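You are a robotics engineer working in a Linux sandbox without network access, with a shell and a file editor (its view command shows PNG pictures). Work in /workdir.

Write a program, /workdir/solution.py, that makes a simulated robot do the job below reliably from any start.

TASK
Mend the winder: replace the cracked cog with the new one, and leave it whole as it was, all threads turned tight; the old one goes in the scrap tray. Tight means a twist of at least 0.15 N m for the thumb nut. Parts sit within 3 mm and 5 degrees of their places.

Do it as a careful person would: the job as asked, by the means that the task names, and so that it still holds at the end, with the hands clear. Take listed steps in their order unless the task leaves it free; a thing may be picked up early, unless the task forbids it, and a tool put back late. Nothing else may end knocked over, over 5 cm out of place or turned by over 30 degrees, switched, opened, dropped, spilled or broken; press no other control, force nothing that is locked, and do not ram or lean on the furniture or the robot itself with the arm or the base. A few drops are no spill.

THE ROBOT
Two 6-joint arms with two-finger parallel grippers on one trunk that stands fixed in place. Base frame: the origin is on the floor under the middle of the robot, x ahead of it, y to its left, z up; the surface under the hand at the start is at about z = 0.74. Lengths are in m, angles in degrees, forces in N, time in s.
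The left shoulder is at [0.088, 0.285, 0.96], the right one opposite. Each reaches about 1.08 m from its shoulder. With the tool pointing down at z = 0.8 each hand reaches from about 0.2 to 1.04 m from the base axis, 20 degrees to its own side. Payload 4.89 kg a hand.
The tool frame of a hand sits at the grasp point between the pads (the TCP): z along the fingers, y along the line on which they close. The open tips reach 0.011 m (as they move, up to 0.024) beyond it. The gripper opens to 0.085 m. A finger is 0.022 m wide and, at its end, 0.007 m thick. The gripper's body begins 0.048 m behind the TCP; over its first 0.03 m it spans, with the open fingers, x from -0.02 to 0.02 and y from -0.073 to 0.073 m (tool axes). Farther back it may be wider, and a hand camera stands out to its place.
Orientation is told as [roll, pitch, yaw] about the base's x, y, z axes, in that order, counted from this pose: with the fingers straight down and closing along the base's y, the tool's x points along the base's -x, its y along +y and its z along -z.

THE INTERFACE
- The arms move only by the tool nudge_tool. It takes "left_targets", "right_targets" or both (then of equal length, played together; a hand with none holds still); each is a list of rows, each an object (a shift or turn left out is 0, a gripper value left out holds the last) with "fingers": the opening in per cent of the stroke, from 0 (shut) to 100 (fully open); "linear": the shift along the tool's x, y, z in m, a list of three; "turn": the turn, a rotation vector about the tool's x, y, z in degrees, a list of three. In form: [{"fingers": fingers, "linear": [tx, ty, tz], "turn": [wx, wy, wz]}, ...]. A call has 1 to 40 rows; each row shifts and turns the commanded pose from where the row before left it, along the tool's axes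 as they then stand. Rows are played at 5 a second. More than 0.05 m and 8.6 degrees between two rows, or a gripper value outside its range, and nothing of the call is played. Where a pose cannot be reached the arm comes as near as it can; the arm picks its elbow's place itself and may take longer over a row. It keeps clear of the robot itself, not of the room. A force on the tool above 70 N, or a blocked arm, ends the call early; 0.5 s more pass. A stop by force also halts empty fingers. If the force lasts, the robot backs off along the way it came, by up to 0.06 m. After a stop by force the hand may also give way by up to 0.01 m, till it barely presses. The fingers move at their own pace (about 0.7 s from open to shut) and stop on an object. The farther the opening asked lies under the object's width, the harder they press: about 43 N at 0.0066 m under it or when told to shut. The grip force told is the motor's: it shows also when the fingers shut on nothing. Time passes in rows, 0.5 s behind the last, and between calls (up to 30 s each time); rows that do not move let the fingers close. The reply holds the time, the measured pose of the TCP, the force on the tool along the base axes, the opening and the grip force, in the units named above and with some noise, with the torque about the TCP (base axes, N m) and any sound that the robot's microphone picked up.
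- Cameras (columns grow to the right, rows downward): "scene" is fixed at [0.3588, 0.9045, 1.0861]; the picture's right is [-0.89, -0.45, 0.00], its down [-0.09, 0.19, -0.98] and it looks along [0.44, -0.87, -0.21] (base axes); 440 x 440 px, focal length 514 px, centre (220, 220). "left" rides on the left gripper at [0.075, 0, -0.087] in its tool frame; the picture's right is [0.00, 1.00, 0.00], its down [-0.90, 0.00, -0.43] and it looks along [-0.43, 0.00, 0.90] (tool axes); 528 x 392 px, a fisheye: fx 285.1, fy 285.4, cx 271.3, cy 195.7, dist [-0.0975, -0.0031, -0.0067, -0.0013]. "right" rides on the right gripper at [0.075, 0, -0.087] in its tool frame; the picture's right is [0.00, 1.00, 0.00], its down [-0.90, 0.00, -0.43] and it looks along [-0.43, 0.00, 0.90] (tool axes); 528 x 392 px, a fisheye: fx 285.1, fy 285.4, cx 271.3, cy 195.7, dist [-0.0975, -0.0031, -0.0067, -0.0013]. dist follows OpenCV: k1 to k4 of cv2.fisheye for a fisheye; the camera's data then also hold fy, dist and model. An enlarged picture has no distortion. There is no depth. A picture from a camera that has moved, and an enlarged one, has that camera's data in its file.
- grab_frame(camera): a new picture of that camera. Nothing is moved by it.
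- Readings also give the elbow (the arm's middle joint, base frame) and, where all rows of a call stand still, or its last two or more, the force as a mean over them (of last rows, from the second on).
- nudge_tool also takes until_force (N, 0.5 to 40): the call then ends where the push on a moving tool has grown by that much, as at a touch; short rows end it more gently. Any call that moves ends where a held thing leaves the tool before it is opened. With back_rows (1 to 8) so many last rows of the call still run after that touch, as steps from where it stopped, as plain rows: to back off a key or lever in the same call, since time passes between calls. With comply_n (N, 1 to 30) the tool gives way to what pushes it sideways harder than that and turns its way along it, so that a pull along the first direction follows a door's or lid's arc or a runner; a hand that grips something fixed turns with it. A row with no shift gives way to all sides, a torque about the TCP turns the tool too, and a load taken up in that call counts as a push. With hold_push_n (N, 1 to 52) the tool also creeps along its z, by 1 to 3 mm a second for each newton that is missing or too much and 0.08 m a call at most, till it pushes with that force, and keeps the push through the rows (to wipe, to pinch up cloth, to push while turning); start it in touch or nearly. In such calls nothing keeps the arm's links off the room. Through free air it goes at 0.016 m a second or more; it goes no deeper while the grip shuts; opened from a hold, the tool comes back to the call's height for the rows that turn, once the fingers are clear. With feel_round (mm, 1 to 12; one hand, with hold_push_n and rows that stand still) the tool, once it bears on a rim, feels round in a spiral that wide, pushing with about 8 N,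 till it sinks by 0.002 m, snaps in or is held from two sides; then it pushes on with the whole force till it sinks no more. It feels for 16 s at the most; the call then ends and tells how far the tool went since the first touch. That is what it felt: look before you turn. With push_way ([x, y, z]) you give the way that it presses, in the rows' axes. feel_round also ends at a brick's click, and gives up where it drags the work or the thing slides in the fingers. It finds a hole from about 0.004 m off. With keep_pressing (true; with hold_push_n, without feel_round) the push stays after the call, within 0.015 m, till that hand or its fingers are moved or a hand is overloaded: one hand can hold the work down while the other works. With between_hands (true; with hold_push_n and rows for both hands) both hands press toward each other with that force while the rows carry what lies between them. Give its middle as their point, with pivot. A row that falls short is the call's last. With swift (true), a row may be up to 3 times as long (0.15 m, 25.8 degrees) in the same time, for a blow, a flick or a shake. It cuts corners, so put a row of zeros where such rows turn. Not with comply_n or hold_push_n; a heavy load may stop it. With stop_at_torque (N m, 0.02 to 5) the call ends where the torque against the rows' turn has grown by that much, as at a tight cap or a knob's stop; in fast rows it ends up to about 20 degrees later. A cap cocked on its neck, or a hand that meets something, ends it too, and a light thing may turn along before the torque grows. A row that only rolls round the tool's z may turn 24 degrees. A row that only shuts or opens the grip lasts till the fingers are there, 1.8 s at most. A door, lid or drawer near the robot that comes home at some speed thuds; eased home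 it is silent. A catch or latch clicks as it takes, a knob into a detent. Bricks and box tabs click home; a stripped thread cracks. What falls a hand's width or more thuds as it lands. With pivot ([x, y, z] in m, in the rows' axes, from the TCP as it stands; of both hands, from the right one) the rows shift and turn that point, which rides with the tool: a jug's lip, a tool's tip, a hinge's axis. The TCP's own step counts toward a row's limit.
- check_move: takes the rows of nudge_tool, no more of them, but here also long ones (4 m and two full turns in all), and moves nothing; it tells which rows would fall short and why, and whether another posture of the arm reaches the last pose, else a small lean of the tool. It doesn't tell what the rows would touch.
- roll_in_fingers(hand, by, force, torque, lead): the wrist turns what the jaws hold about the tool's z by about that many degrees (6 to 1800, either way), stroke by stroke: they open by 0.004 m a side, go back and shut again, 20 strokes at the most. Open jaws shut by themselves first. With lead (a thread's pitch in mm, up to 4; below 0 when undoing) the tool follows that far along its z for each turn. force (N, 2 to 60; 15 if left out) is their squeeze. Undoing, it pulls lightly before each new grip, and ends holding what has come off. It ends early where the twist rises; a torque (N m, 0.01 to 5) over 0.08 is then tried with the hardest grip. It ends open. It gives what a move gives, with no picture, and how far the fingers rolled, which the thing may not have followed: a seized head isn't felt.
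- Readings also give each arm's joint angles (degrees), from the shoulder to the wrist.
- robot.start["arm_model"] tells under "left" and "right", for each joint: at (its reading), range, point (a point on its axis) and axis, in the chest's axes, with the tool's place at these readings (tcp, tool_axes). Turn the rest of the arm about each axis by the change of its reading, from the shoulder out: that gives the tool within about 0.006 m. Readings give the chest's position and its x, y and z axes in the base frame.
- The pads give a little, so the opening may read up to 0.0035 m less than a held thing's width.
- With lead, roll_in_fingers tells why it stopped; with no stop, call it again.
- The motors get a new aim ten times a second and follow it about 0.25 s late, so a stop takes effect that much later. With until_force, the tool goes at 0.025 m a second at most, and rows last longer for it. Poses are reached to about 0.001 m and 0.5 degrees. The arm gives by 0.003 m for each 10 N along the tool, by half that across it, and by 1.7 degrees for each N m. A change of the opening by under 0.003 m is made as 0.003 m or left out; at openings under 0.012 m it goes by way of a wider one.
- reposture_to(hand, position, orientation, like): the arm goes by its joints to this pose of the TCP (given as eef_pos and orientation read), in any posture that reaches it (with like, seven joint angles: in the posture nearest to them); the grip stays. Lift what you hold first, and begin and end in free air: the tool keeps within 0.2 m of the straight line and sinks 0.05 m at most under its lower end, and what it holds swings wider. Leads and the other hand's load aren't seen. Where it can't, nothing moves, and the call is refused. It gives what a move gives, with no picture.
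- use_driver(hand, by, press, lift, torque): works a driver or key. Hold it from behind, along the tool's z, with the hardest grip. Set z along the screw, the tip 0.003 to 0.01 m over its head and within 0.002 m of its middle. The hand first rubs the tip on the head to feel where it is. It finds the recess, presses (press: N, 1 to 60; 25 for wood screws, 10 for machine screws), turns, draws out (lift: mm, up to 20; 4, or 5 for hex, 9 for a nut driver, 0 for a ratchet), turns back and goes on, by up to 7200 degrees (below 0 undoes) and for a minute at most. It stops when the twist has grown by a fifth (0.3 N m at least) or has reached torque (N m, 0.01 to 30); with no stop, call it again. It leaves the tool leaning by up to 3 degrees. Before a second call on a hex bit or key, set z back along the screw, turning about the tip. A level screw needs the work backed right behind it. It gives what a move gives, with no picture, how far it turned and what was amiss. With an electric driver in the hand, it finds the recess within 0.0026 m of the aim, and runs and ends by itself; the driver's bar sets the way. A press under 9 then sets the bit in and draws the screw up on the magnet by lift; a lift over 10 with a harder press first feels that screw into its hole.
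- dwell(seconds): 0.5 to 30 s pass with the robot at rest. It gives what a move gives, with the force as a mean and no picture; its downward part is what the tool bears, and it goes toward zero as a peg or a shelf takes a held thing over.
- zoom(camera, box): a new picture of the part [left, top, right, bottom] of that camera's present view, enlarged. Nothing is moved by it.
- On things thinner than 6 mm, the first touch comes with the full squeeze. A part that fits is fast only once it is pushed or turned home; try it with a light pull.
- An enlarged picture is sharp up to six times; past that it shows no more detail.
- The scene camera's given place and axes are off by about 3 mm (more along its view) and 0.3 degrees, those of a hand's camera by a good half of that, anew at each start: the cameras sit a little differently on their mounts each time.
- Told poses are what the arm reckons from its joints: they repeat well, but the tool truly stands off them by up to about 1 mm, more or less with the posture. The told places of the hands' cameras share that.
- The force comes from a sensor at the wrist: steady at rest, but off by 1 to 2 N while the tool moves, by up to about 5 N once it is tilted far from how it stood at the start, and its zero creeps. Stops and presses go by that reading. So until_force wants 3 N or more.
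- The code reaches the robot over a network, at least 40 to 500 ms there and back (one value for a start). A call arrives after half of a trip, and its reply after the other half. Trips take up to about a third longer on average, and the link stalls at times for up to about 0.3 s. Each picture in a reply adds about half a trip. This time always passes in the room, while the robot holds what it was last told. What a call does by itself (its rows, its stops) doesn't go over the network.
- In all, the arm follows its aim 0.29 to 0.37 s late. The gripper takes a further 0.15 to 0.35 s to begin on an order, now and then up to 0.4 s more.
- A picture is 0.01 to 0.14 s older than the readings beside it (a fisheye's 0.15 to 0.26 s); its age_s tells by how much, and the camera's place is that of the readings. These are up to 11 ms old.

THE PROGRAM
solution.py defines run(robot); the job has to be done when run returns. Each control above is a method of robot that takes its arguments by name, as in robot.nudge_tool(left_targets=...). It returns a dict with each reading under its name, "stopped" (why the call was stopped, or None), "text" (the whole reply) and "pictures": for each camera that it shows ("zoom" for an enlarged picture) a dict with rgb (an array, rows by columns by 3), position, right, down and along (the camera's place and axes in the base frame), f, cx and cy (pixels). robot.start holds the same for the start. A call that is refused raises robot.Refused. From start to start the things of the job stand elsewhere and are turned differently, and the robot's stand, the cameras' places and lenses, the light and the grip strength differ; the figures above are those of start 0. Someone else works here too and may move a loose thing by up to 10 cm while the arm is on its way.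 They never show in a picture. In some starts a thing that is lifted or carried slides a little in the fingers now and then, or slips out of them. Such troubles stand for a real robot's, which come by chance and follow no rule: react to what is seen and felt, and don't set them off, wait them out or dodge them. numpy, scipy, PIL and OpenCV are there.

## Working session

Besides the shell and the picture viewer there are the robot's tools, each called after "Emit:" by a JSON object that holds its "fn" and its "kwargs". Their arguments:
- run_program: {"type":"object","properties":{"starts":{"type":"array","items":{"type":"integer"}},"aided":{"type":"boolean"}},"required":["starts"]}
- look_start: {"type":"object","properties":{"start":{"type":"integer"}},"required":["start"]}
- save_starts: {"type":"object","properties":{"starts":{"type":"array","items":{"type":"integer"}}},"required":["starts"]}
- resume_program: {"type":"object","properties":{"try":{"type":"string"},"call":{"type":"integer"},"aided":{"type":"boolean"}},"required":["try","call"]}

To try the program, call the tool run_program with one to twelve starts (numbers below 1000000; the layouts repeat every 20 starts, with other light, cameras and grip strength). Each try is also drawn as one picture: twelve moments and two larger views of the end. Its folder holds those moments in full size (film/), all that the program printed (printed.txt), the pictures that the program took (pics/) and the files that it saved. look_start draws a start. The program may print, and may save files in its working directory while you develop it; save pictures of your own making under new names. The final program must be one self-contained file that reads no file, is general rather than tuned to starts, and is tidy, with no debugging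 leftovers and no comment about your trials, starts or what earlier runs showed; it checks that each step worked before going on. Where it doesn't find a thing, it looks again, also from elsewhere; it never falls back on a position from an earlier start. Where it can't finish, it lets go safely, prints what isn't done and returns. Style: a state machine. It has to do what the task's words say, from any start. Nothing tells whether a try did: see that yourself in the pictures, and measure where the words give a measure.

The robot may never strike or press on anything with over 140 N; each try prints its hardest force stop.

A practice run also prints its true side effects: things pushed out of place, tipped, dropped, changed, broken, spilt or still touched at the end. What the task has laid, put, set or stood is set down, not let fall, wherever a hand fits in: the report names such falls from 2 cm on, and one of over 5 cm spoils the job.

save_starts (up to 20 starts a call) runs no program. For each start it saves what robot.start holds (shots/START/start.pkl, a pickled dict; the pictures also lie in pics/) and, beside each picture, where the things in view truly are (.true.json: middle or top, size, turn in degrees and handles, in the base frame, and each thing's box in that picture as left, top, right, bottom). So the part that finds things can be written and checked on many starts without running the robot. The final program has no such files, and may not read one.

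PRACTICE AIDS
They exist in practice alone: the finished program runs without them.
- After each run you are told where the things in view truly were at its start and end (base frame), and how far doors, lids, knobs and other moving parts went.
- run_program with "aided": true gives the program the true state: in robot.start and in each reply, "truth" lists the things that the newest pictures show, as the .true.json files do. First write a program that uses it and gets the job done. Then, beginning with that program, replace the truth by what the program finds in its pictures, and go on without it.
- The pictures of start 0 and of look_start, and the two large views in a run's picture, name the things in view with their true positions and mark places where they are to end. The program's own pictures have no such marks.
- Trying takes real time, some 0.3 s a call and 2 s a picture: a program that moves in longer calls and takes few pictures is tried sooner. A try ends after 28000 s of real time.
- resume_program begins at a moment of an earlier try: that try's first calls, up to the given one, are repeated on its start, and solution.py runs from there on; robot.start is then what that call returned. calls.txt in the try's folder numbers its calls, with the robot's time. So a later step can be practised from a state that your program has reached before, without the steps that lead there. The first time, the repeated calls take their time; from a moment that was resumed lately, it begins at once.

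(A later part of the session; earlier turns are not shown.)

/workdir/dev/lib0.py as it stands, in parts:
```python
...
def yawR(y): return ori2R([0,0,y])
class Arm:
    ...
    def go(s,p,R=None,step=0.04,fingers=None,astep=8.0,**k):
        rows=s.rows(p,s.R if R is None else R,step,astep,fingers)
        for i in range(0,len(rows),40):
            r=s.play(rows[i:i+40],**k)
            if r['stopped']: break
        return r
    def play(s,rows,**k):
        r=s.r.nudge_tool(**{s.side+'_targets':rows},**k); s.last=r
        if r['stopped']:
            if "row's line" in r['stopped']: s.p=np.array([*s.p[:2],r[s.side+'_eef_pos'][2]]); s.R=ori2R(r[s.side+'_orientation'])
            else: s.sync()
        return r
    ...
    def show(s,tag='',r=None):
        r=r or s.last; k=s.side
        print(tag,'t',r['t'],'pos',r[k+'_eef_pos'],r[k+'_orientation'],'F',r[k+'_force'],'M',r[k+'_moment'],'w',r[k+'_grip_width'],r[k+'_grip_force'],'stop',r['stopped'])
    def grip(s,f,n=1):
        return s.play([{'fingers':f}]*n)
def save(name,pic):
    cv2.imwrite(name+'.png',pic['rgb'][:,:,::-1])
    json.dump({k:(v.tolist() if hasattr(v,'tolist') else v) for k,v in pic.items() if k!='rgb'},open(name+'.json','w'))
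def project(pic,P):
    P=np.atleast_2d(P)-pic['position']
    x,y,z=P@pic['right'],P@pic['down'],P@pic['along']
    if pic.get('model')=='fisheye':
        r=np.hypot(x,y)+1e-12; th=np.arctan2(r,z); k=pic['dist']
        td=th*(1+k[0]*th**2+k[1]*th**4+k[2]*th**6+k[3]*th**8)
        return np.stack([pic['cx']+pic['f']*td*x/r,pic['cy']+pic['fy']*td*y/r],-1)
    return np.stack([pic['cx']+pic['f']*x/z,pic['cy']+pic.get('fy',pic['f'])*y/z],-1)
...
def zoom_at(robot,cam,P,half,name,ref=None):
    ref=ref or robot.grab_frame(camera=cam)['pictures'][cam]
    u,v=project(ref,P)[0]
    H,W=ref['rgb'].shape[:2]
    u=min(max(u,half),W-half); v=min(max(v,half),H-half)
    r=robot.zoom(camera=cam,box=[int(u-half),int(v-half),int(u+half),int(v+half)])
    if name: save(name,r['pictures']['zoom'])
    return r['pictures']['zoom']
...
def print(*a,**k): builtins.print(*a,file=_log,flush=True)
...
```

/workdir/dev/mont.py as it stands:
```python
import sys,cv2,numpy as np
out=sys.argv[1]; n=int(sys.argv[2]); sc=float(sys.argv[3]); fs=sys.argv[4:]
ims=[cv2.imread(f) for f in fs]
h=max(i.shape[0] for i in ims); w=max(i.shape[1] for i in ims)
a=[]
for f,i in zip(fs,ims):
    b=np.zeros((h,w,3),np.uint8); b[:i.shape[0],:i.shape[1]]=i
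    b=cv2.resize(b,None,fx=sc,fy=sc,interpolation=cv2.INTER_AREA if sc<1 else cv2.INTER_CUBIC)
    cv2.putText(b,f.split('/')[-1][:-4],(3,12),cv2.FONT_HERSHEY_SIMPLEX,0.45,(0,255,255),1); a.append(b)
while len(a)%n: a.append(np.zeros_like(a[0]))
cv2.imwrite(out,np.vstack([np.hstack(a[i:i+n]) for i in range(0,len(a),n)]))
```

View /workdir/out/m.png

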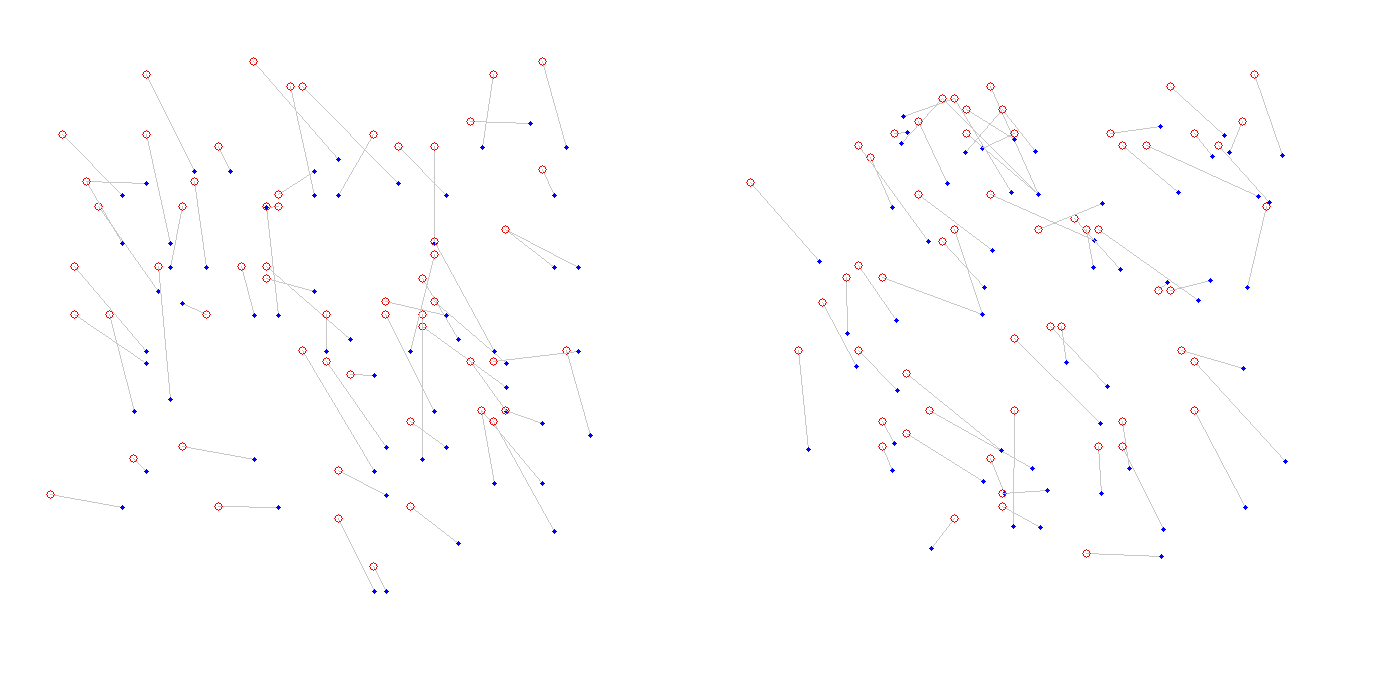

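```bash
mkdir -p /workdir/dev/src; cd /workdir; cat > dev/src/a_geometry.py <<'EOF'
"""Mend the ball winder: take it apart, swap the cracked cog and build it up again.

Parts are found by colour and then measured by fitting their shapes to the edges in the
hand cameras' pictures.  Poses are 4 x 4 matrices in the base frame; shapes are given in mm.
"""
import cv2
import numpy as np
from scipy.spatial.transform import Rotation

MM = 0.001
TABLE_Z = 0.74
UP = np.array([0.0, 0.0, 1.0])


class Trouble(Exception):
    """A step cannot be finished."""


class Dropped(Trouble):
    """The hand has lost what it held."""


# ---------------------------------------------------------------- poses

def pose(position=(0, 0, 0), turn=(0, 0, 0)):
    """The pose with this position and this rotation vector (degrees)."""
    T = np.eye(4)
    T[:3, :3] = Rotation.from_rotvec(turn, degrees=True).as_matrix()
    T[:3, 3] = position
    return T


def upright(position, yaw=0.0):
    return pose(position, (0, 0, yaw))


def hand_down(position, yaw=0.0):
    """The tool with its fingers straight down; at yaw 0 its camera is on the robot's side."""
    return upright(position, yaw) @ pose(turn=(0, 180, 0))


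def inverse(T):
    return np.linalg.inv(T)


def apply(T, points):
    return np.asarray(points) @ T[:3, :3].T + T[:3, 3]


def shifted(T, shift):
    return pose(shift) @ T


def turned(T, turn, centre):
    """T turned by a rotation vector (degrees, base axes) about a point."""
    return pose(centre, turn) @ pose(-np.asarray(centre)) @ T


def turn_between(A, B):
    """The rotation vector (degrees, base axes) that takes the axes of A to those of B."""
    return Rotation.from_matrix(B[:3, :3] @ A[:3, :3].T).as_rotvec(degrees=True)


def blend(A, B, share):
    return pose(A[:3, 3] + share * (B[:3, 3] - A[:3, 3]), share * turn_between(A, B)) @ pose(-A[:3, 3]) @ A


def yaw_of(T):
    return np.degrees(np.arctan2(-T[0, 1], T[1, 1]))


def tilt_of(T):
    return np.degrees(np.arccos(np.clip(T[2, 2], -1, 1)))


def wrap(angle, period=360.0):
    return (angle + period / 2) % period - period / 2


def norm(vectors):
    return np.linalg.norm(vectors, axis=-1)


def unit(vectors):
    return vectors / (norm(vectors)[..., None] + 1e-12)


# ---------------------------------------------------------------- shapes

def segments(corners, step=1.2 * MM):
    """Points and directions along a chain of straight lines."""
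    rows = []
    for a, b in zip(corners[:-1], corners[1:]):
        n = int(norm(b - a) / step + 1.01)
        points = a + np.outer((np.arange(n) + 0.5) / n, b - a)
        rows.append(np.hstack([points, np.tile(unit(b - a), (n, 1))]))
    return np.vstack(rows)


def circle(radius, z, x=0.0, y=0.0):
    """Points and directions along a level circle."""
    n = int(4.3 * radius + 8.1)
    a = np.arange(n) * 2 * np.pi / n
    c, s, zero = np.cos(a), np.sin(a), np.zeros(n)
    return np.column_stack([(x + radius * c) * MM, (y + radius * s) * MM, zero + z * MM, -s, c, zero])


def teeth(count, root, tip, z):
    """Points and directions along the outline of a cog."""
    a = (np.arange(count + 1)[:, None] + [-0.3, -0.14, 0.14, 0.3]).ravel()[:-3] * 2 * np.pi / count
    r = np.resize([root, tip, tip, root], len(a))
    return segments(np.column_stack([r * np.cos(a), r * np.sin(a), np.full(len(a), z)]) * MM, 2 * MM)


class Cone:
    """An upright frustum.  `shows` names its crisp edges: bottom, top, sides."""

    def __init__(self, r0, r1, z0, z1, x=0.0, y=0.0, shows="bts", colour=None):
        self.rims = [circle(r, z, x, y) for key, r, z in (("b", r0, z0), ("t", r1, z1)) if key in shows]
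        self.r0, self.r1, self.z0, self.z1 = r0 * MM, r1 * MM, z0 * MM, z1 * MM
        self.at = np.array([x, y]) * MM
        self.slope = (r1 - r0) / (z1 - z0)
        self.shows, self.colour = shows, colour

    def edges(self, eye):
        rows = list(self.rims)
        towards = eye[:2] - self.at
        cosine = (self.r0 + self.slope * (eye[2] - self.z0)) / (norm(towards) + 1e-9)
        if "s" in self.shows and abs(cosine) < 1:
            for a in np.arctan2(towards[1], towards[0]) + np.array([-1, 1]) * np.arccos(cosine):
                out = np.array([np.cos(a), np.sin(a)])
                rows.append(segments(np.array([[*(self.at + self.r0 * out), self.z0],
                                               [*(self.at + self.r1 * out), self.z1]])))
        return rows

    def distance(self, p):
        radius = self.r0 + self.slope * (np.clip(p[..., 2], self.z0, self.z1) - self.z0)
        radial = norm(p[..., :2] - self.at) - radius
        axial = np.maximum(self.z0 - p[..., 2], p[..., 2] - self.z1)
        return np.hypot(np.maximum(radial, 0), np.maximum(axial, 0)) + np.minimum(np.maximum(radial, axial), 0)

    def hides(self, p, ray, skin):
        dz = np.where(abs(ray[:, 2]) < 1e-9, 1e-9, ray[:, 2])
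        ta, tb = (self.z0 + skin - p[:, 2]) / dz, (self.z1 - skin - p[:, 2]) / dz
        near, far = np.maximum(np.minimum(ta, tb), 0), np.minimum(np.maximum(ta, tb), 1)
        o, d = p[:, :2] - self.at, ray[:, :2]
        r, dr = self.r0 - skin + self.slope * (p[:, 2] - self.z0), self.slope * dz
        a, b, c = (d * d).sum(1) - dr * dr, (o * d).sum(1) - r * dr, (o * o).sum(1) - r * r
        t = np.array([near, far, np.clip(-b / np.maximum(a, 1e-12), near, far)])
        return (near < far) & ((a * t * t + 2 * b * t + c).min(0) < 0)

    def surface(self, step):
        rows = []
        profile = np.array([[0, 0, self.z0], [self.r0, 0, self.z0], [self.r1, 0, self.z1], [0, 0, self.z1]])
        for r, _, z in np.vstack([profile, segments(profile, step)[:, :3]]):
            a = np.linspace(0, 2 * np.pi, int(2 * np.pi * r / step) + 3)[1:]
            rows.append(np.column_stack([self.at[0] + r * np.cos(a), self.at[1] + r * np.sin(a), 0 * a + z]))
        return np.vstack(rows)


class Box:
    """A block.  `shows` names its crisp edges: bottom, top, sides."""

    def __init__(self, x, y, z, shows="bts", colour=None):
        self.low, self.high = np.sort([x, y, z]).T * MM
        ring = np.array([[x[i], y[j], 0] for i, j in ((0, 0), (1, 0), (1, 1), (0, 1), (0, 0))]) * MM
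        bottom, top = ring + z[0] * MM * UP, ring + z[1] * MM * UP
        chains = {"b": [bottom], "t": [top], "s": [np.array(pair) for pair in zip(bottom[:4], top)]}
        self.lines = [segments(chain) for key in shows for chain in chains[key]]
        self.colour = colour

    def edges(self, eye):
        return self.lines

    def distance(self, p):
        d = np.maximum(self.low - p, p - self.high)
        return norm(np.maximum(d, 0)) + np.minimum(d.max(-1), 0)

    def hides(self, p, ray, skin):
        ray = np.where(abs(ray) < 1e-9, 1e-9, ray)
        ta, tb = (self.low + skin - p) / ray, (self.high - skin - p) / ray
        return np.maximum(np.minimum(ta, tb).max(1), 0) < np.minimum(np.maximum(ta, tb).min(1), 1)

    def surface(self, step):
        axes = [np.linspace(a, b, int((b - a) / step) + 2) for a, b in zip(self.low, self.high)]
        grid = np.stack(np.meshgrid(*axes), -1).reshape(-1, 3)
        return grid[self.distance(grid) > -1e-6]


class Shape:
    """Solids and further edge lines that make up one rigid thing."""

    def __init__(self, solids, lines=(), colour=None, step=5 * MM):
        self.solids, self.lines = solids, list(lines)
        skins = [solid.surface(step) for solid in solids]
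        points = np.vstack(skins)
        colours = np.concatenate([[solid.colour or colour or ""] * len(s) for solid, s in zip(solids, skins)])
        outside = self.distance(points) > -0.2 * MM
        self.points, self.colours = points[outside], colours[outside]
        self.middle = (points.min(0) + points.max(0)) / 2
        self.radius = norm(points - self.middle).max()

    def edges(self, eye):
        return np.vstack([np.zeros((0, 6))] + self.lines + [row for s in self.solids for row in s.edges(eye)])

    def distance(self, points):
        return np.min([solid.distance(points) for solid in self.solids], axis=0)

    def hides(self, points, eye):
        """Which points the shape hides from the eye."""
        return np.any([solid.hides(points, eye - points, 0.1 * MM) for solid in self.solids], axis=0)


class Body:
    """A shape at a pose; the pose is None while it is unknown."""

    def __init__(self, name, shape, T=None):
        self.name, self.shape, self.T = name, shape, T

    @property
    def position(self):
        return self.T[:3, 3]

    @property
    def middle(self):
        return apply(self.T, self.shape.middle)

    @property
    def points(self):
        return apply(self.T, self.shape.points)

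    def distance(self, points):
        return self.shape.distance(apply(inverse(self.T), points))

    def hides(self, points, eye):
        back = inverse(self.T)
        return self.shape.hides(apply(back, points), apply(back, eye))


EOF
cat > dev/src/c_vision.py <<'EOF'
# ---------------------------------------------------------------- pictures

class View:
    """One picture with its camera and the gripper that shows in it."""

    def __init__(self, picture, mount=np.eye(4), gripper=None):
        self.rgb = np.ascontiguousarray(picture["rgb"])
        self.told = np.eye(4)
        self.told[:3] = np.array([picture[key] for key in ("right", "down", "along", "position")]).T
        self.told[:3, :3] = Rotation.from_matrix(self.told[:3, :3]).as_matrix()
        self.T = self.told @ mount
        self.focal = np.array([picture["f"], picture.get("fy", picture["f"])])
        self.centre = np.array([picture["cx"], picture["cy"]]) - 0.5
        self.dist = picture["dist"] if picture.get("model") == "fisheye" else None
        self.gripper = gripper
        self._slopes = {}

    @property
    def eye(self):
        return self.T[:3, 3]

    def bend(self, angle):
        return angle * np.polyval([*self.dist[::-1], 1], angle * angle)

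    def project(self, points, T=None):
        p = apply(inverse(self.T if T is None else T), points)
        if self.dist is None:
            return self.centre + self.focal * p[..., :2] / np.maximum(p[..., 2:], 1e-6)
        r = norm(p[..., :2]) + 1e-12
        angle = np.minimum(np.arctan2(r, p[..., 2]), 1.3)
        return self.centre + self.focal * p[..., :2] * (self.bend(angle) / r)[..., None]

    def rays(self, pixels):
        p = (np.asarray(pixels, float) - self.centre) / self.focal
        if self.dist is not None:
            angles = np.linspace(0, 1.3, 400)
            r = norm(p) + 1e-12
            p = p * (np.tan(np.interp(r, self.bend(angles), angles)) / r)[..., None]
        return unit(np.concatenate([p, np.ones_like(p[..., :1])], -1) @ self.T[:3, :3].T)

    def on_level(self, pixels, z):
        rays = self.rays(pixels)
        return self.eye + rays * ((z - self.eye[2]) / np.minimum(rays[..., 2], -0.02))[..., None]

    def sees(self, points, bodies=(), border=3):
        """Which points lie in the picture and are hidden neither by a body nor by the gripper."""
        uv = self.project(points)
        seen = ((uv > border) & (uv < np.array(self.rgb.shape[1::-1]) - 1 - border)).all(-1)
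        seen &= unit(points - self.eye) @ self.T[:3, 2] > 0.55
        for body in [*bodies, self.gripper]:
            if body is not None and seen.any():
                seen[seen] = ~body.hides(points[seen], self.eye)
        return seen

    def pixel_size(self, point):
        return norm(point - self.eye) / self.focal[0]

    def slopes(self, blur):
        """Products of the colour gradients (xx, xy, yy) at this blur, in units of the grain."""
        blur = round(max(blur, 1.0) * 2) / 2
        if blur not in self._slopes:
            log = np.log(cv2.GaussianBlur(self.rgb.astype(np.float32), (0, 0), blur) + 25)
            colour = log - 0.4 * log.mean(2, keepdims=True)
            dx, dy = (cv2.Scharr(colour, -1, i, 1 - i) * blur / 32 for i in (1, 0))
            products = np.dstack([(a * b).sum(2) for a, b in ((dx, dx), (dx, dy), (dy, dy))])
            grain = np.quantile(products[::3, ::3, 0] + products[::3, ::3, 2], 0.4)
            self._slopes[blur] = products / (2.5 * grain + 0.006 ** 2)
        return self._slopes[blur]

    def edge_strength(self, uv, normal, blur):
        """How strong an edge with this normal is at these pixels; about 1 is the faintest that counts."""
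        xx, xy, yy = np.moveaxis(sample(self.slopes(blur), uv), -1, 0)
        nx, ny = normal[..., 0], normal[..., 1]
        across = xx * nx * nx + 2 * xy * nx * ny + yy * ny * ny
        return np.sqrt(np.maximum(across - 2 * (xx + yy - across), 0))


def sample(image, uv):
    """The image's values at these pixels."""
    flat = uv.reshape(-1, 2).astype(np.float32)
    grid = np.resize(flat, (len(flat) // 1024 + 1, 1024, 2))
    values = cv2.remap(image, grid, None, cv2.INTER_LINEAR)
    return values.reshape(-1, *image.shape[2:])[:len(flat)].reshape(*uv.shape[:-1], *image.shape[2:])


# ---------------------------------------------------------------- fitting shapes to edges

def visible_edges(view, bodies, scene, most=700):
    """Points on the bodies' edges that the view should show, with their normals in the picture."""
    points, along = [], []
    for body in bodies:
        rows = body.shape.edges(apply(inverse(body.T), view.eye))
        points.append(apply(body.T, rows[:, :3]))
        along.append(rows[:, 3:] @ body.T[:3, :3].T)
    points, along = np.vstack(points), np.vstack(along)
    seen = view.sees(points, [*bodies, *(body for body in scene if body not in bodies)])
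    seen &= abs((unit(points - view.eye) * along).sum(1)) < 0.97
    keep = np.flatnonzero(seen)[::int(seen.sum() / most) + 1]
    points, along = points[keep], along[keep]
    tangent = unit(view.project(points + 0.1 * MM * along) - view.project(points))
    return points, tangent[:, ::-1] * [1, -1]


def match_edges(view, points, normals, reach):
    """For each point, the offset (pixels) and the weight of the best edge within reach (pixels)."""
    steps = np.linspace(-1.25, 1.25, 31) * reach
    uv = view.project(points)[:, None] + steps[:, None] * normals[:, None]
    strength = view.edge_strength(uv, normals[:, None], min(reach / 4, 2.5))
    before, here, after = strength[:, :-2], strength[:, 1:-1], strength[:, 2:]
    peaks = (here >= before) & (here > after) & (here > 1)
    merit = peaks * here / (here + 3) * np.exp(-(steps[1:-1] / reach) ** 2)
    best = (np.arange(len(points)), merit.argmax(1))
    bend = np.minimum(before[best] - 2 * here[best] + after[best], -1e-6)
    offset = steps[1:-1][best[1]] + np.clip((before[best] - after[best]) / (2 * bend), -1, 1) * (steps[1] - steps[0])
    return offset, peaks[best] * here[best] / (here[best] + 3)


def move_bodies(bodies, motion, centre):
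    for body in bodies:
        body.T = shifted(turned(body.T, motion[3:], centre), motion[:3] * MM)


def sweep(views, bodies, scene, span, yaws=(0,)):
    """Move the bodies, level and by up to span, to where their edges suit the pictures best."""
    centre = bodies[0].position.copy()
    step = max(span / 14, 0.4 * MM, 0.8 * min(view.pixel_size(centre) for view in views))
    axis = np.arange(-np.ceil(span / step), np.ceil(span / step) + 1) * step
    shifts = np.stack(np.meshgrid(axis, axis, [0]), -1).reshape(-1, 3)
    merit = np.zeros((len(yaws), len(shifts)))
    for view in views:
        points, normals = visible_edges(view, bodies, scene, most=350)
        for i, yaw in enumerate(yaws if len(points) else ()):
            spun = apply(turned(np.eye(4), yaw * UP, centre), points)
            strength = view.edge_strength(view.project(spun + shifts[:, None]), normals,
                                          0.55 * step / view.pixel_size(centre))
            merit[i] += (strength / (strength + 4)).sum(1)
    i, j = np.unravel_index(merit.argmax(), merit.shape)
    move_bodies(bodies, np.array([*shifts[j] / MM, 0, 0, yaws[i]]), centre)


def fit(views, bodies, scene, freedom, axes=np.eye(3), reaches=(1.6, 1.2, 0.9, 0.7, 0.5, 0.5), mount=None):
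    """Move the bodies as one till their edges lie on those in the pictures.

    `freedom` tells how far they may be off, in mm and degrees along and about `axes`.  With
    `mount` (the same for the camera) the views' cameras are corrected as well.  Returns the
    share of the edges that the pictures show.
    """
    spread = np.concatenate([freedom, np.zeros(6) if mount is None else mount]) + 1e-6
    total, share = np.zeros(12), 0.0
    to_base = np.kron(np.eye(2), axes)
    centre = bodies[0].middle
    for reach in reaches:
        normal, gradient = np.diag(spread ** -2.0), -total / spread ** 2
        shown = count = 0
        for view in views:
            points, normals = visible_edges(view, bodies, scene)
            if len(points) < 8:
                continue
            size = view.pixel_size(centre) / MM
            window = max(reach / size, 1.5 + reach)
            offset, weight = match_edges(view, points, normals, window)
            shown += np.sum((weight > 0) & (abs(offset) < max(0.35 / size, 0.9)))
            count += len(points)
            uv, columns = view.project(points), []
            for k, small in enumerate(0.01 * np.eye(12)):
                if spread[k] < 1e-5:
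                    moved = uv
                elif k < 6:
                    motion = to_base @ small[:6]
                    moved = view.project(apply(shifted(turned(np.eye(4), motion[3:], centre), motion[:3] * MM), points))
                else:
                    moved = view.project(points, view.T @ pose(small[6:9] * MM, small[9:]))
                columns.append(((moved - uv) * normals).sum(1) / 0.01)
            slope = np.array(columns).T
            weight = weight / (1 + (2 * offset / window) ** 2) ** 2 / max(0.35 / size, 1.0) ** 2
            normal += slope.T @ (slope * weight[:, None])
            gradient += slope.T @ (offset * weight)
        step = np.linalg.solve(normal, gradient)
        total += step
        move_bodies(bodies, to_base @ step[:6], centre)
        for view in views:
            view.T = view.T @ pose(step[6:9] * MM, step[9:])
        share = shown / max(count, 30)
    return share


EOF
cat > dev/src/b_parts.py <<'EOF'
# ---------------------------------------------------------------- the things of the job

STUD_Y, COG_Y, GEAR_Y = 106.5, -48.0, 30.0


def hub(colour):
    return [Cone(9, 9, 10, 40.5, colour=colour), Cone(9, 7.7, 40.5, 42, shows="t", colour=colour)]


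def cog_shape(colour):
    return Shape([Cone(15.2, 15.2, 0, 10, shows=""), *hub(colour)], [teeth(24, 15.6, 18.7, 10)], colour, 4 * MM)


BASE = Shape(
    [Box((-66, 66), (-125, 125), (0, 22), shows="", colour="teal"),
     Cone(11, 11, 22, 24, y=COG_Y), Cone(4, 4, 24, 47, y=COG_Y, shows="ts"),
     *(Cone(11, 11, 22, 36, y=y, colour="teal") for y in (-STUD_Y, STUD_Y)),
     *(Cone(3, 3, 36, 52, y=y, shows="ts") for y in (-STUD_Y, STUD_Y))], step=8 * MM)
GEAR = Shape([Cone(59, 59, 0, 10, shows=""), *hub("grey")], colour="grey", step=8 * MM)
COVER = Shape([Box((-24, 24), (-121.5, 121.5), (0, 9))],
              [circle(r, 9, y=y) for r, y in ((3.5, -STUD_Y), (9.7, COG_Y), (9.7, GEAR_Y), (3.5, STUD_Y))],
              "cream", 6 * MM)
NUT = Shape([Cone(12.2, 12.2, 0, 9.6)], [circle(3, 9.6)], "yellow", 4 * MM)
CORE = Shape([Cone(26, 26, 0, 3), Cone(19, 16, 3, 90, shows="bs"), Cone(18, 18, 90, 95)], colour="red")
CRANK = Shape([Cone(13, 13, 0, 20), Box((-5, 5), (0, 45), (14, 20)), Cone(4, 4, 0, 14, y=38),
               Cone(5, 7.5, 20, 27, y=38, shows="s", colour="tan"),
               Cone(7.5, 7.5, 27, 47, y=38, shows="ts", colour="tan")], colour="black", step=4 * MM)


def finger_tip(opening):
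    """How far the finger tips reach beyond the TCP."""
    return np.interp(opening, [0.0, 0.025, 0.05, 0.07, 0.085], [0.024, 0.024, 0.0215, 0.017, 0.011])


def gripper_shape(opening):
    gap, tip = opening / 2 / MM, finger_tip(opening) / MM
    solids = [Box((-20, 20), (-45, 45), (-78, -48), "")]
    for s in (-1, 1):
        solids += [Box((-11, 11), (s * gap, s * (gap + 7.5)), (tip - 38, tip), ""),
                   Box((-14, 14), (s * gap, s * (gap + 28)), (tip - 65, tip - 34), "")]
    return Shape(solids)


EOF
cat > dev/vis.py <<'EOF'
import json,glob,sys,os,pickle
import numpy as np,cv2
def source(names='abc'):
    return ''.join(open(f).read() for f in sorted(glob.glob('/workdir/dev/src/[%s]_*.py'%names)))
def load(f):
    f=f[:-4] if f.endswith('.png') else f
    p=json.load(open(f+'.json')); p['rgb']=cv2.imread(f+'.png')[:,:,::-1]; return p
def draw(S,view,bodies,scene,name,sc=1):
    im=cv2.resize(view.rgb[:,:,::-1],None,fx=sc,fy=sc,interpolation=cv2.INTER_CUBIC).copy()
    P,n=S['visible_edges'](view,bodies,scene,most=5000)
    for (u,v),k in zip((view.project(P)+.5)*sc-.5,n):
        cv2.circle(im,(int(u*16),int(v*16)),14,(255,0,255),-1,cv2.LINE_AA,4)
    if name: cv2.imwrite(name,im)
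    return im
EOF
cat > /tmp/t1.py <<'EOF'
import sys; sys.path.insert(0,'dev')
from vis import *
exec(source()); S=globals()
W=upright([0.7,0.26,0.74])
def B(n,s,y,z): return Body(n,s,W@pose([0,y*MM,z*MM]))
bs=[B('base',BASE,0,0),B('gear',GEAR,30,24),B('cog',cog_shape('yellow'),-48,24),B('cover',COVER,0,36),B('n1',NUT,106.5,45),B('n2',NUT,-106.5,45),B('core',CORE,-48,54),B('crank',CRANK,30,55)]
vs=[View(load(f'runs/003_start0/a{i}')) for i in range(8)]
import time; t=time.time()
print(fit(vs[:6],bs,bs,[3,3,1,0,0,2],reaches=(3,3,2,2,1.5,1,1,.7,.5,.5),mount=[2,2,3,.2,.2,.2]),time.time()-t)
M=inverse(vs[0].told)@vs[0].T; print(M[:3,3],turn_between(np.eye(4),M),bs[0].T[:3,3],yaw_of(bs[0].T))
cog=Body('new',cog_shape('white'),upright([0.569,0.102,0.74]))
v=vs[7]; v.T=v.told@M
sweep([v],[cog],[],0.004,range(-6,9,3)); print(fit([v],[cog],[],[3,3,0,0,0,5]),cog.position,yaw_of(cog.T))
for i in (1,2,4,5): draw(S,vs[i],bs,bs,f'/tmp/o{i}.png',1.5)
draw(S,v,[cog],[],'/tmp/o7.png',1.5); draw(S,vs[0],bs,bs,'/tmp/o0.png',1.5)
EOF
python3 /tmp/t1.py && python3 dev/mont.py out/m.png 3 0.85 /tmp/o[012457].png
```

```text
0.47800700661736084 1.2487716674804688
[ 0.00040088 -0.00010186 -0.00183948] [ 0.04088747 -0.51084988  0.02837199] [0.70016456 0.25918855 0.73950657] -0.13642861703010634
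0.7942238267148014 [0.568778   0.10242039 0.74      ] 2.8490864907816507
```

View /workdir/out/m.png

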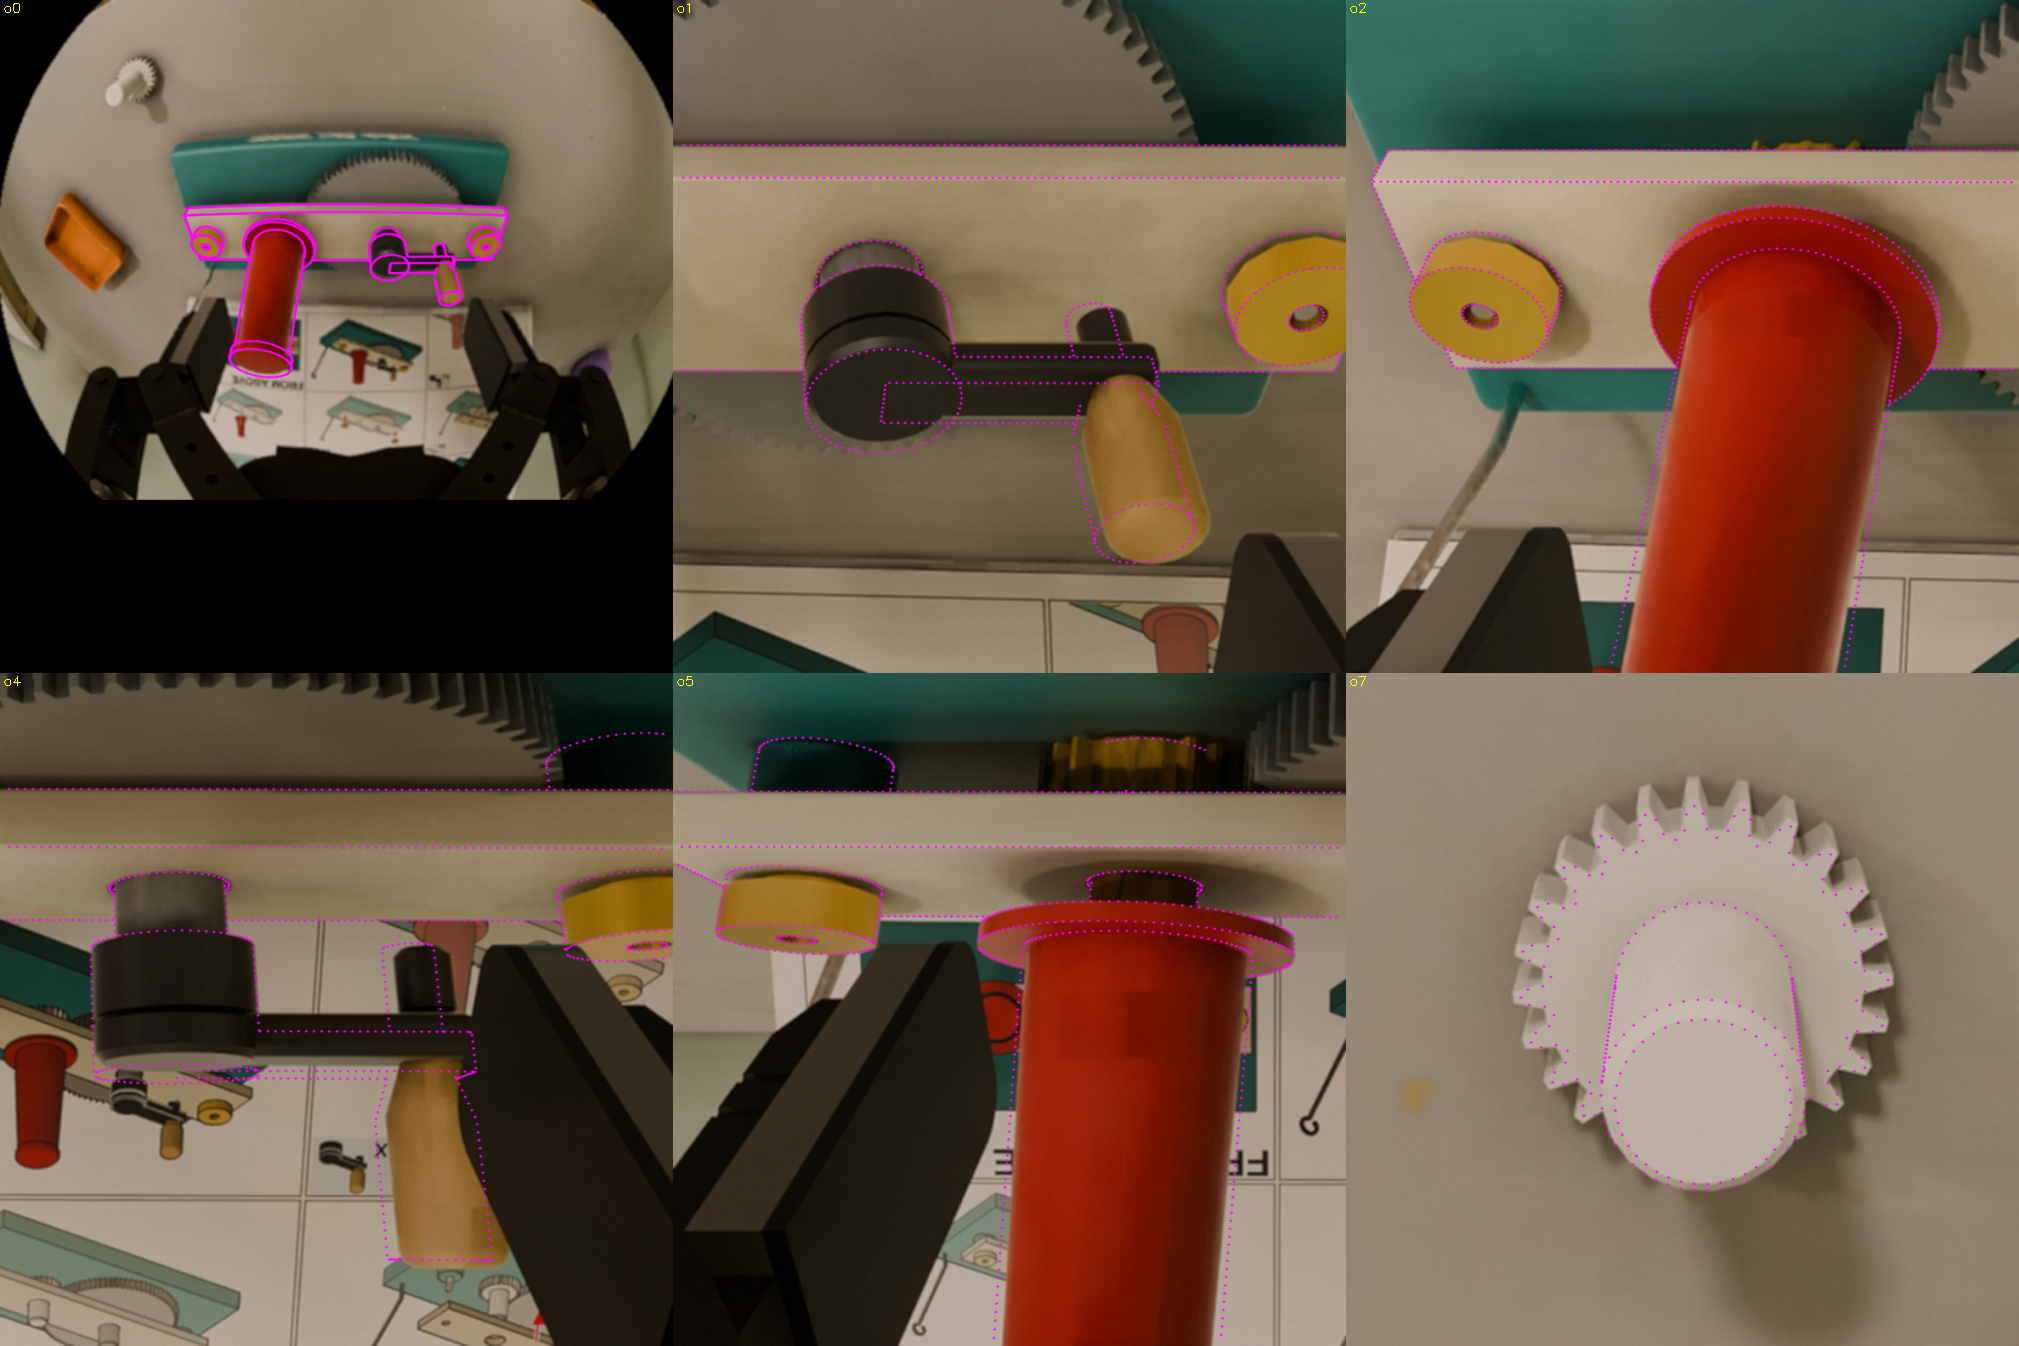

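```bash
cd /workdir; cat > dev/e13.py <<'EOF'
def run(robot):
    L=Arm(robot,'left')
    log=[]
    def shoot(tag,P,d,yaw,pitch=0,size=None,off=12,wide=False):
        P=np.array(P,float)
        R=yawR(yaw)@Rot.from_rotvec([0,-pitch,0],degrees=True).as_matrix()
        a=np.radians(25.5-off); ray=np.array([-np.sin(a),0,np.cos(a)])
        p=P-R@(np.array([0.075,0,-0.087])+ray*d)
        if p[2]<0.885: p=p-R@ray*((0.885-p[2])/-(R@ray)[2])
        if np.linalg.norm(p[:2]-L.p[:2])>0.02:
            L.go([*L.p[:2],max(L.p[2],0.95)]); L.go([*p[:2],max(p[2],0.95)],R,fingers=100)
        L.go(p,R); L.play([{}]*2)
        g=robot.grab_frame(camera='left'); ref=g['pictures']['left']
        meta=dict(pos=L.last['left_eef_pos'],ori=L.last['left_orientation'],w=L.last['left_grip_width'],truth=g['truth'])
        n=f'{tag}_{len(log):02d}'; log.append(n)
        save(n+'w',{**ref,**meta})
        if size:
            z=zoom_at(robot,'left',P,max(33,size/np.linalg.norm(P-ref['position'])*285),None,ref); save(n+'z',{**z,**meta})
    L.go([*L.p[:2],0.97],fingers=100)
    for yaw in (-90,0,90):
        shoot('base',[0.6515,0.16,0.77],0.24,yaw,0,0.14)
        shoot('pin',[0.6515,0.085,0.78],0.16,yaw,0,0.05)
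        shoot('hub',[0.6515,0.23,0.79],0.16,yaw,0,0.06)
    shoot('base',[0.6515,0.16,0.77],0.26,0,35,0.15)
    shoot('pin',[0.6515,0.085,0.78],0.22,0,35,0.05)
    shoot('wire',[0.715,0.02,0.83],0.24,-30,25,0.08)
    shoot('wire',[0.715,0.02,0.83],0.2,60,0,0.08)
    for yaw,pitch in ((0,0),(90,0),(-90,0),(0,35),(-70,35)):
        shoot('crank',[0.531,0.398,0.76],0.2 if pitch else 0.16,yaw,pitch,0.045)
        shoot('core',[0.511,0.28,0.79],0.26 if pitch else 0.21,yaw,pitch,0.06)
    for yaw,pitch in ((0,0),(90,0),(0,35)):
        shoot('nut',[0.542,0.122,0.745],0.16,yaw,pitch,0.02)
        shoot('cog',[0.541,-0.012,0.76],0.16,yaw,pitch,0.03)
        shoot('tray',[0.675,-0.082,0.75],0.22,yaw,pitch*0.7,0.09)
    for yaw in (0,-90): shoot('cover',[0.65,0.462,0.745],0.22,yaw,0,0.13)
    shoot('leaf',[0.75,0.02,0.8],0.4,0,10)
    shoot('leaf',[0.75,0.22,0.8],0.4,-20,10)
    L.go([0.62,0.65,0.95],yawR(0))
    for f in (100,80,60,42,25,0):
        L.grip(f); L.play([{}]*3); g=robot.grab_frame(camera='left')
        save(f'grip{f:03d}',{**g['pictures']['left'],'pos':L.last['left_eef_pos'],'ori':L.last['left_orientation'],'w':L.last['left_grip_width']})
    g=robot.grab_frame(camera='scene')['pictures']['scene']
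    for yaw,f in ((60,100),(60,30),(-30,30)):
        L.go([0.55,0.5,0.88],yawR(yaw),fingers=f); L.play([{}]*3)
        z=zoom_at(robot,'scene',[0.55,0.5,0.98],170,None,g); save(f'side{yaw}_{f}',{**z,'pos':L.last['left_eef_pos'],'ori':L.last['left_orientation'],'w':L.last['left_grip_width']})
EOF
cat dev/lib0.py dev/e13.py > solution.py
```

```text
(no output)
```

Emit:
{"fn": "resume_program", "kwargs": {"try": "011_start1", "call": 178, "aided": true}}

```text
start 1: the program ran to its end; ended at 639 s after 244 calls; force stops 0; side effects: none; picture: runs/016_start1/film.png
truly, at the start (base frame, m): large gear middle [0.65, 0.19, 0.785], turned -90.0 degrees; cog middle [0.541, -0.012, 0.761], turned -110.0 degrees; gear cover middle [0.65, 0.16, 0.78], turned -90.0 degrees; yarn core middle [0.65, 0.112, 0.841], turned -90.0 degrees; thumb nut middle [0.65, 0.267, 0.79], turned -90.0 degrees; thumb nut middle [0.65, 0.054, 0.79], turned -90.0 degrees; crank middle [0.65, 0.207, 0.819], turned -90.0 degrees; scrap top [0.675, -0.082, 0.744], turned 101.0 degrees; scrap tray middle [0.675, -0.082, 0.752], turned 101.0 degrees; leaflet middle [0.864, 0.023, 0.873], turned -90.0 degrees
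truly, at the end (base frame, m): large gear middle [0.651, 0.19, 0.785], turned -90.0 degrees; cog middle [0.541, -0.012, 0.761], turned -110.0 degrees; gear cover middle [0.65, 0.462, 0.744], turned -90.0 degrees; yarn core middle [0.511, 0.28, 0.787], turned -90.0 degrees; thumb nut middle [0.542, 0.2, 0.745], turned 5.0 degrees; thumb nut middle [0.542, 0.122, 0.745], turned 22.0 degrees; crank middle [0.531, 0.398, 0.764], turned -90.0 degrees; cracked cog middle [0.677, -0.082, 0.765], turned -90.0 degrees; scrap top [0.675, -0.082, 0.744], turned 101.0 degrees; winder base middle [0.655, 0.143, 0.811], turned -90.0 degrees
```

```bash
cd /workdir; R=runs/016_start1; ls $R | grep png | tr '\n' ' '; python3 dev/mont.py out/m.png 4 0.8 $R/base_09z.png $R/base_03z.png $R/pin_04z.png $R/pin_10z.png $R/hub_08z.png $R/wire_11z.png $R/wire_12z.png $R/core_20z.png $R/crank_19z.png $R/crank_15z.png $R/tray_25z.png $R/tray_31z.png $R/side*.png $R/leaf_35w.png
```

```text
base_00w.png base_00z.png base_03w.png base_03z.png base_06w.png base_06z.png base_09w.png base_09z.png cog_24w.png cog_24z.png cog_27w.png cog_27z.png cog_30w.png cog_30z.png core_14w.png core_14z.png core_16w.png core_16z.png core_18w.png core_18z.png core_20w.png core_20z.png core_22w.png core_22z.png cover_32w.png cover_32z.png cover_33w.png cover_33z.png crank_13w.png crank_13z.png crank_15w.png crank_15z.png crank_17w.png crank_17z.png crank_19w.png crank_19z.png crank_21w.png crank_21z.png film.png grip000.png grip025.png grip042.png grip060.png grip080.png grip100.png hub_02w.png hub_02z.png hub_05w.png hub_05z.png hub_08w.png hub_08z.png leaf_34w.png leaf_35w.png nut_23w.png nut_23z.png nut_26w.png nut_26z.png nut_29w.png nut_29z.png pin_01w.png pin_01z.png pin_04w.png pin_04z.png pin_07w.png pin_07z.png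 pin_10w.png pin_10z.png side-30_30.png side60_100.png side60_30.png tray_25w.png tray_25z.png tray_28w.png tray_28z.png tray_31w.png tray_31z.png wire_11w.png wire_11z.png wire_12w.png wire_12z.png 
```

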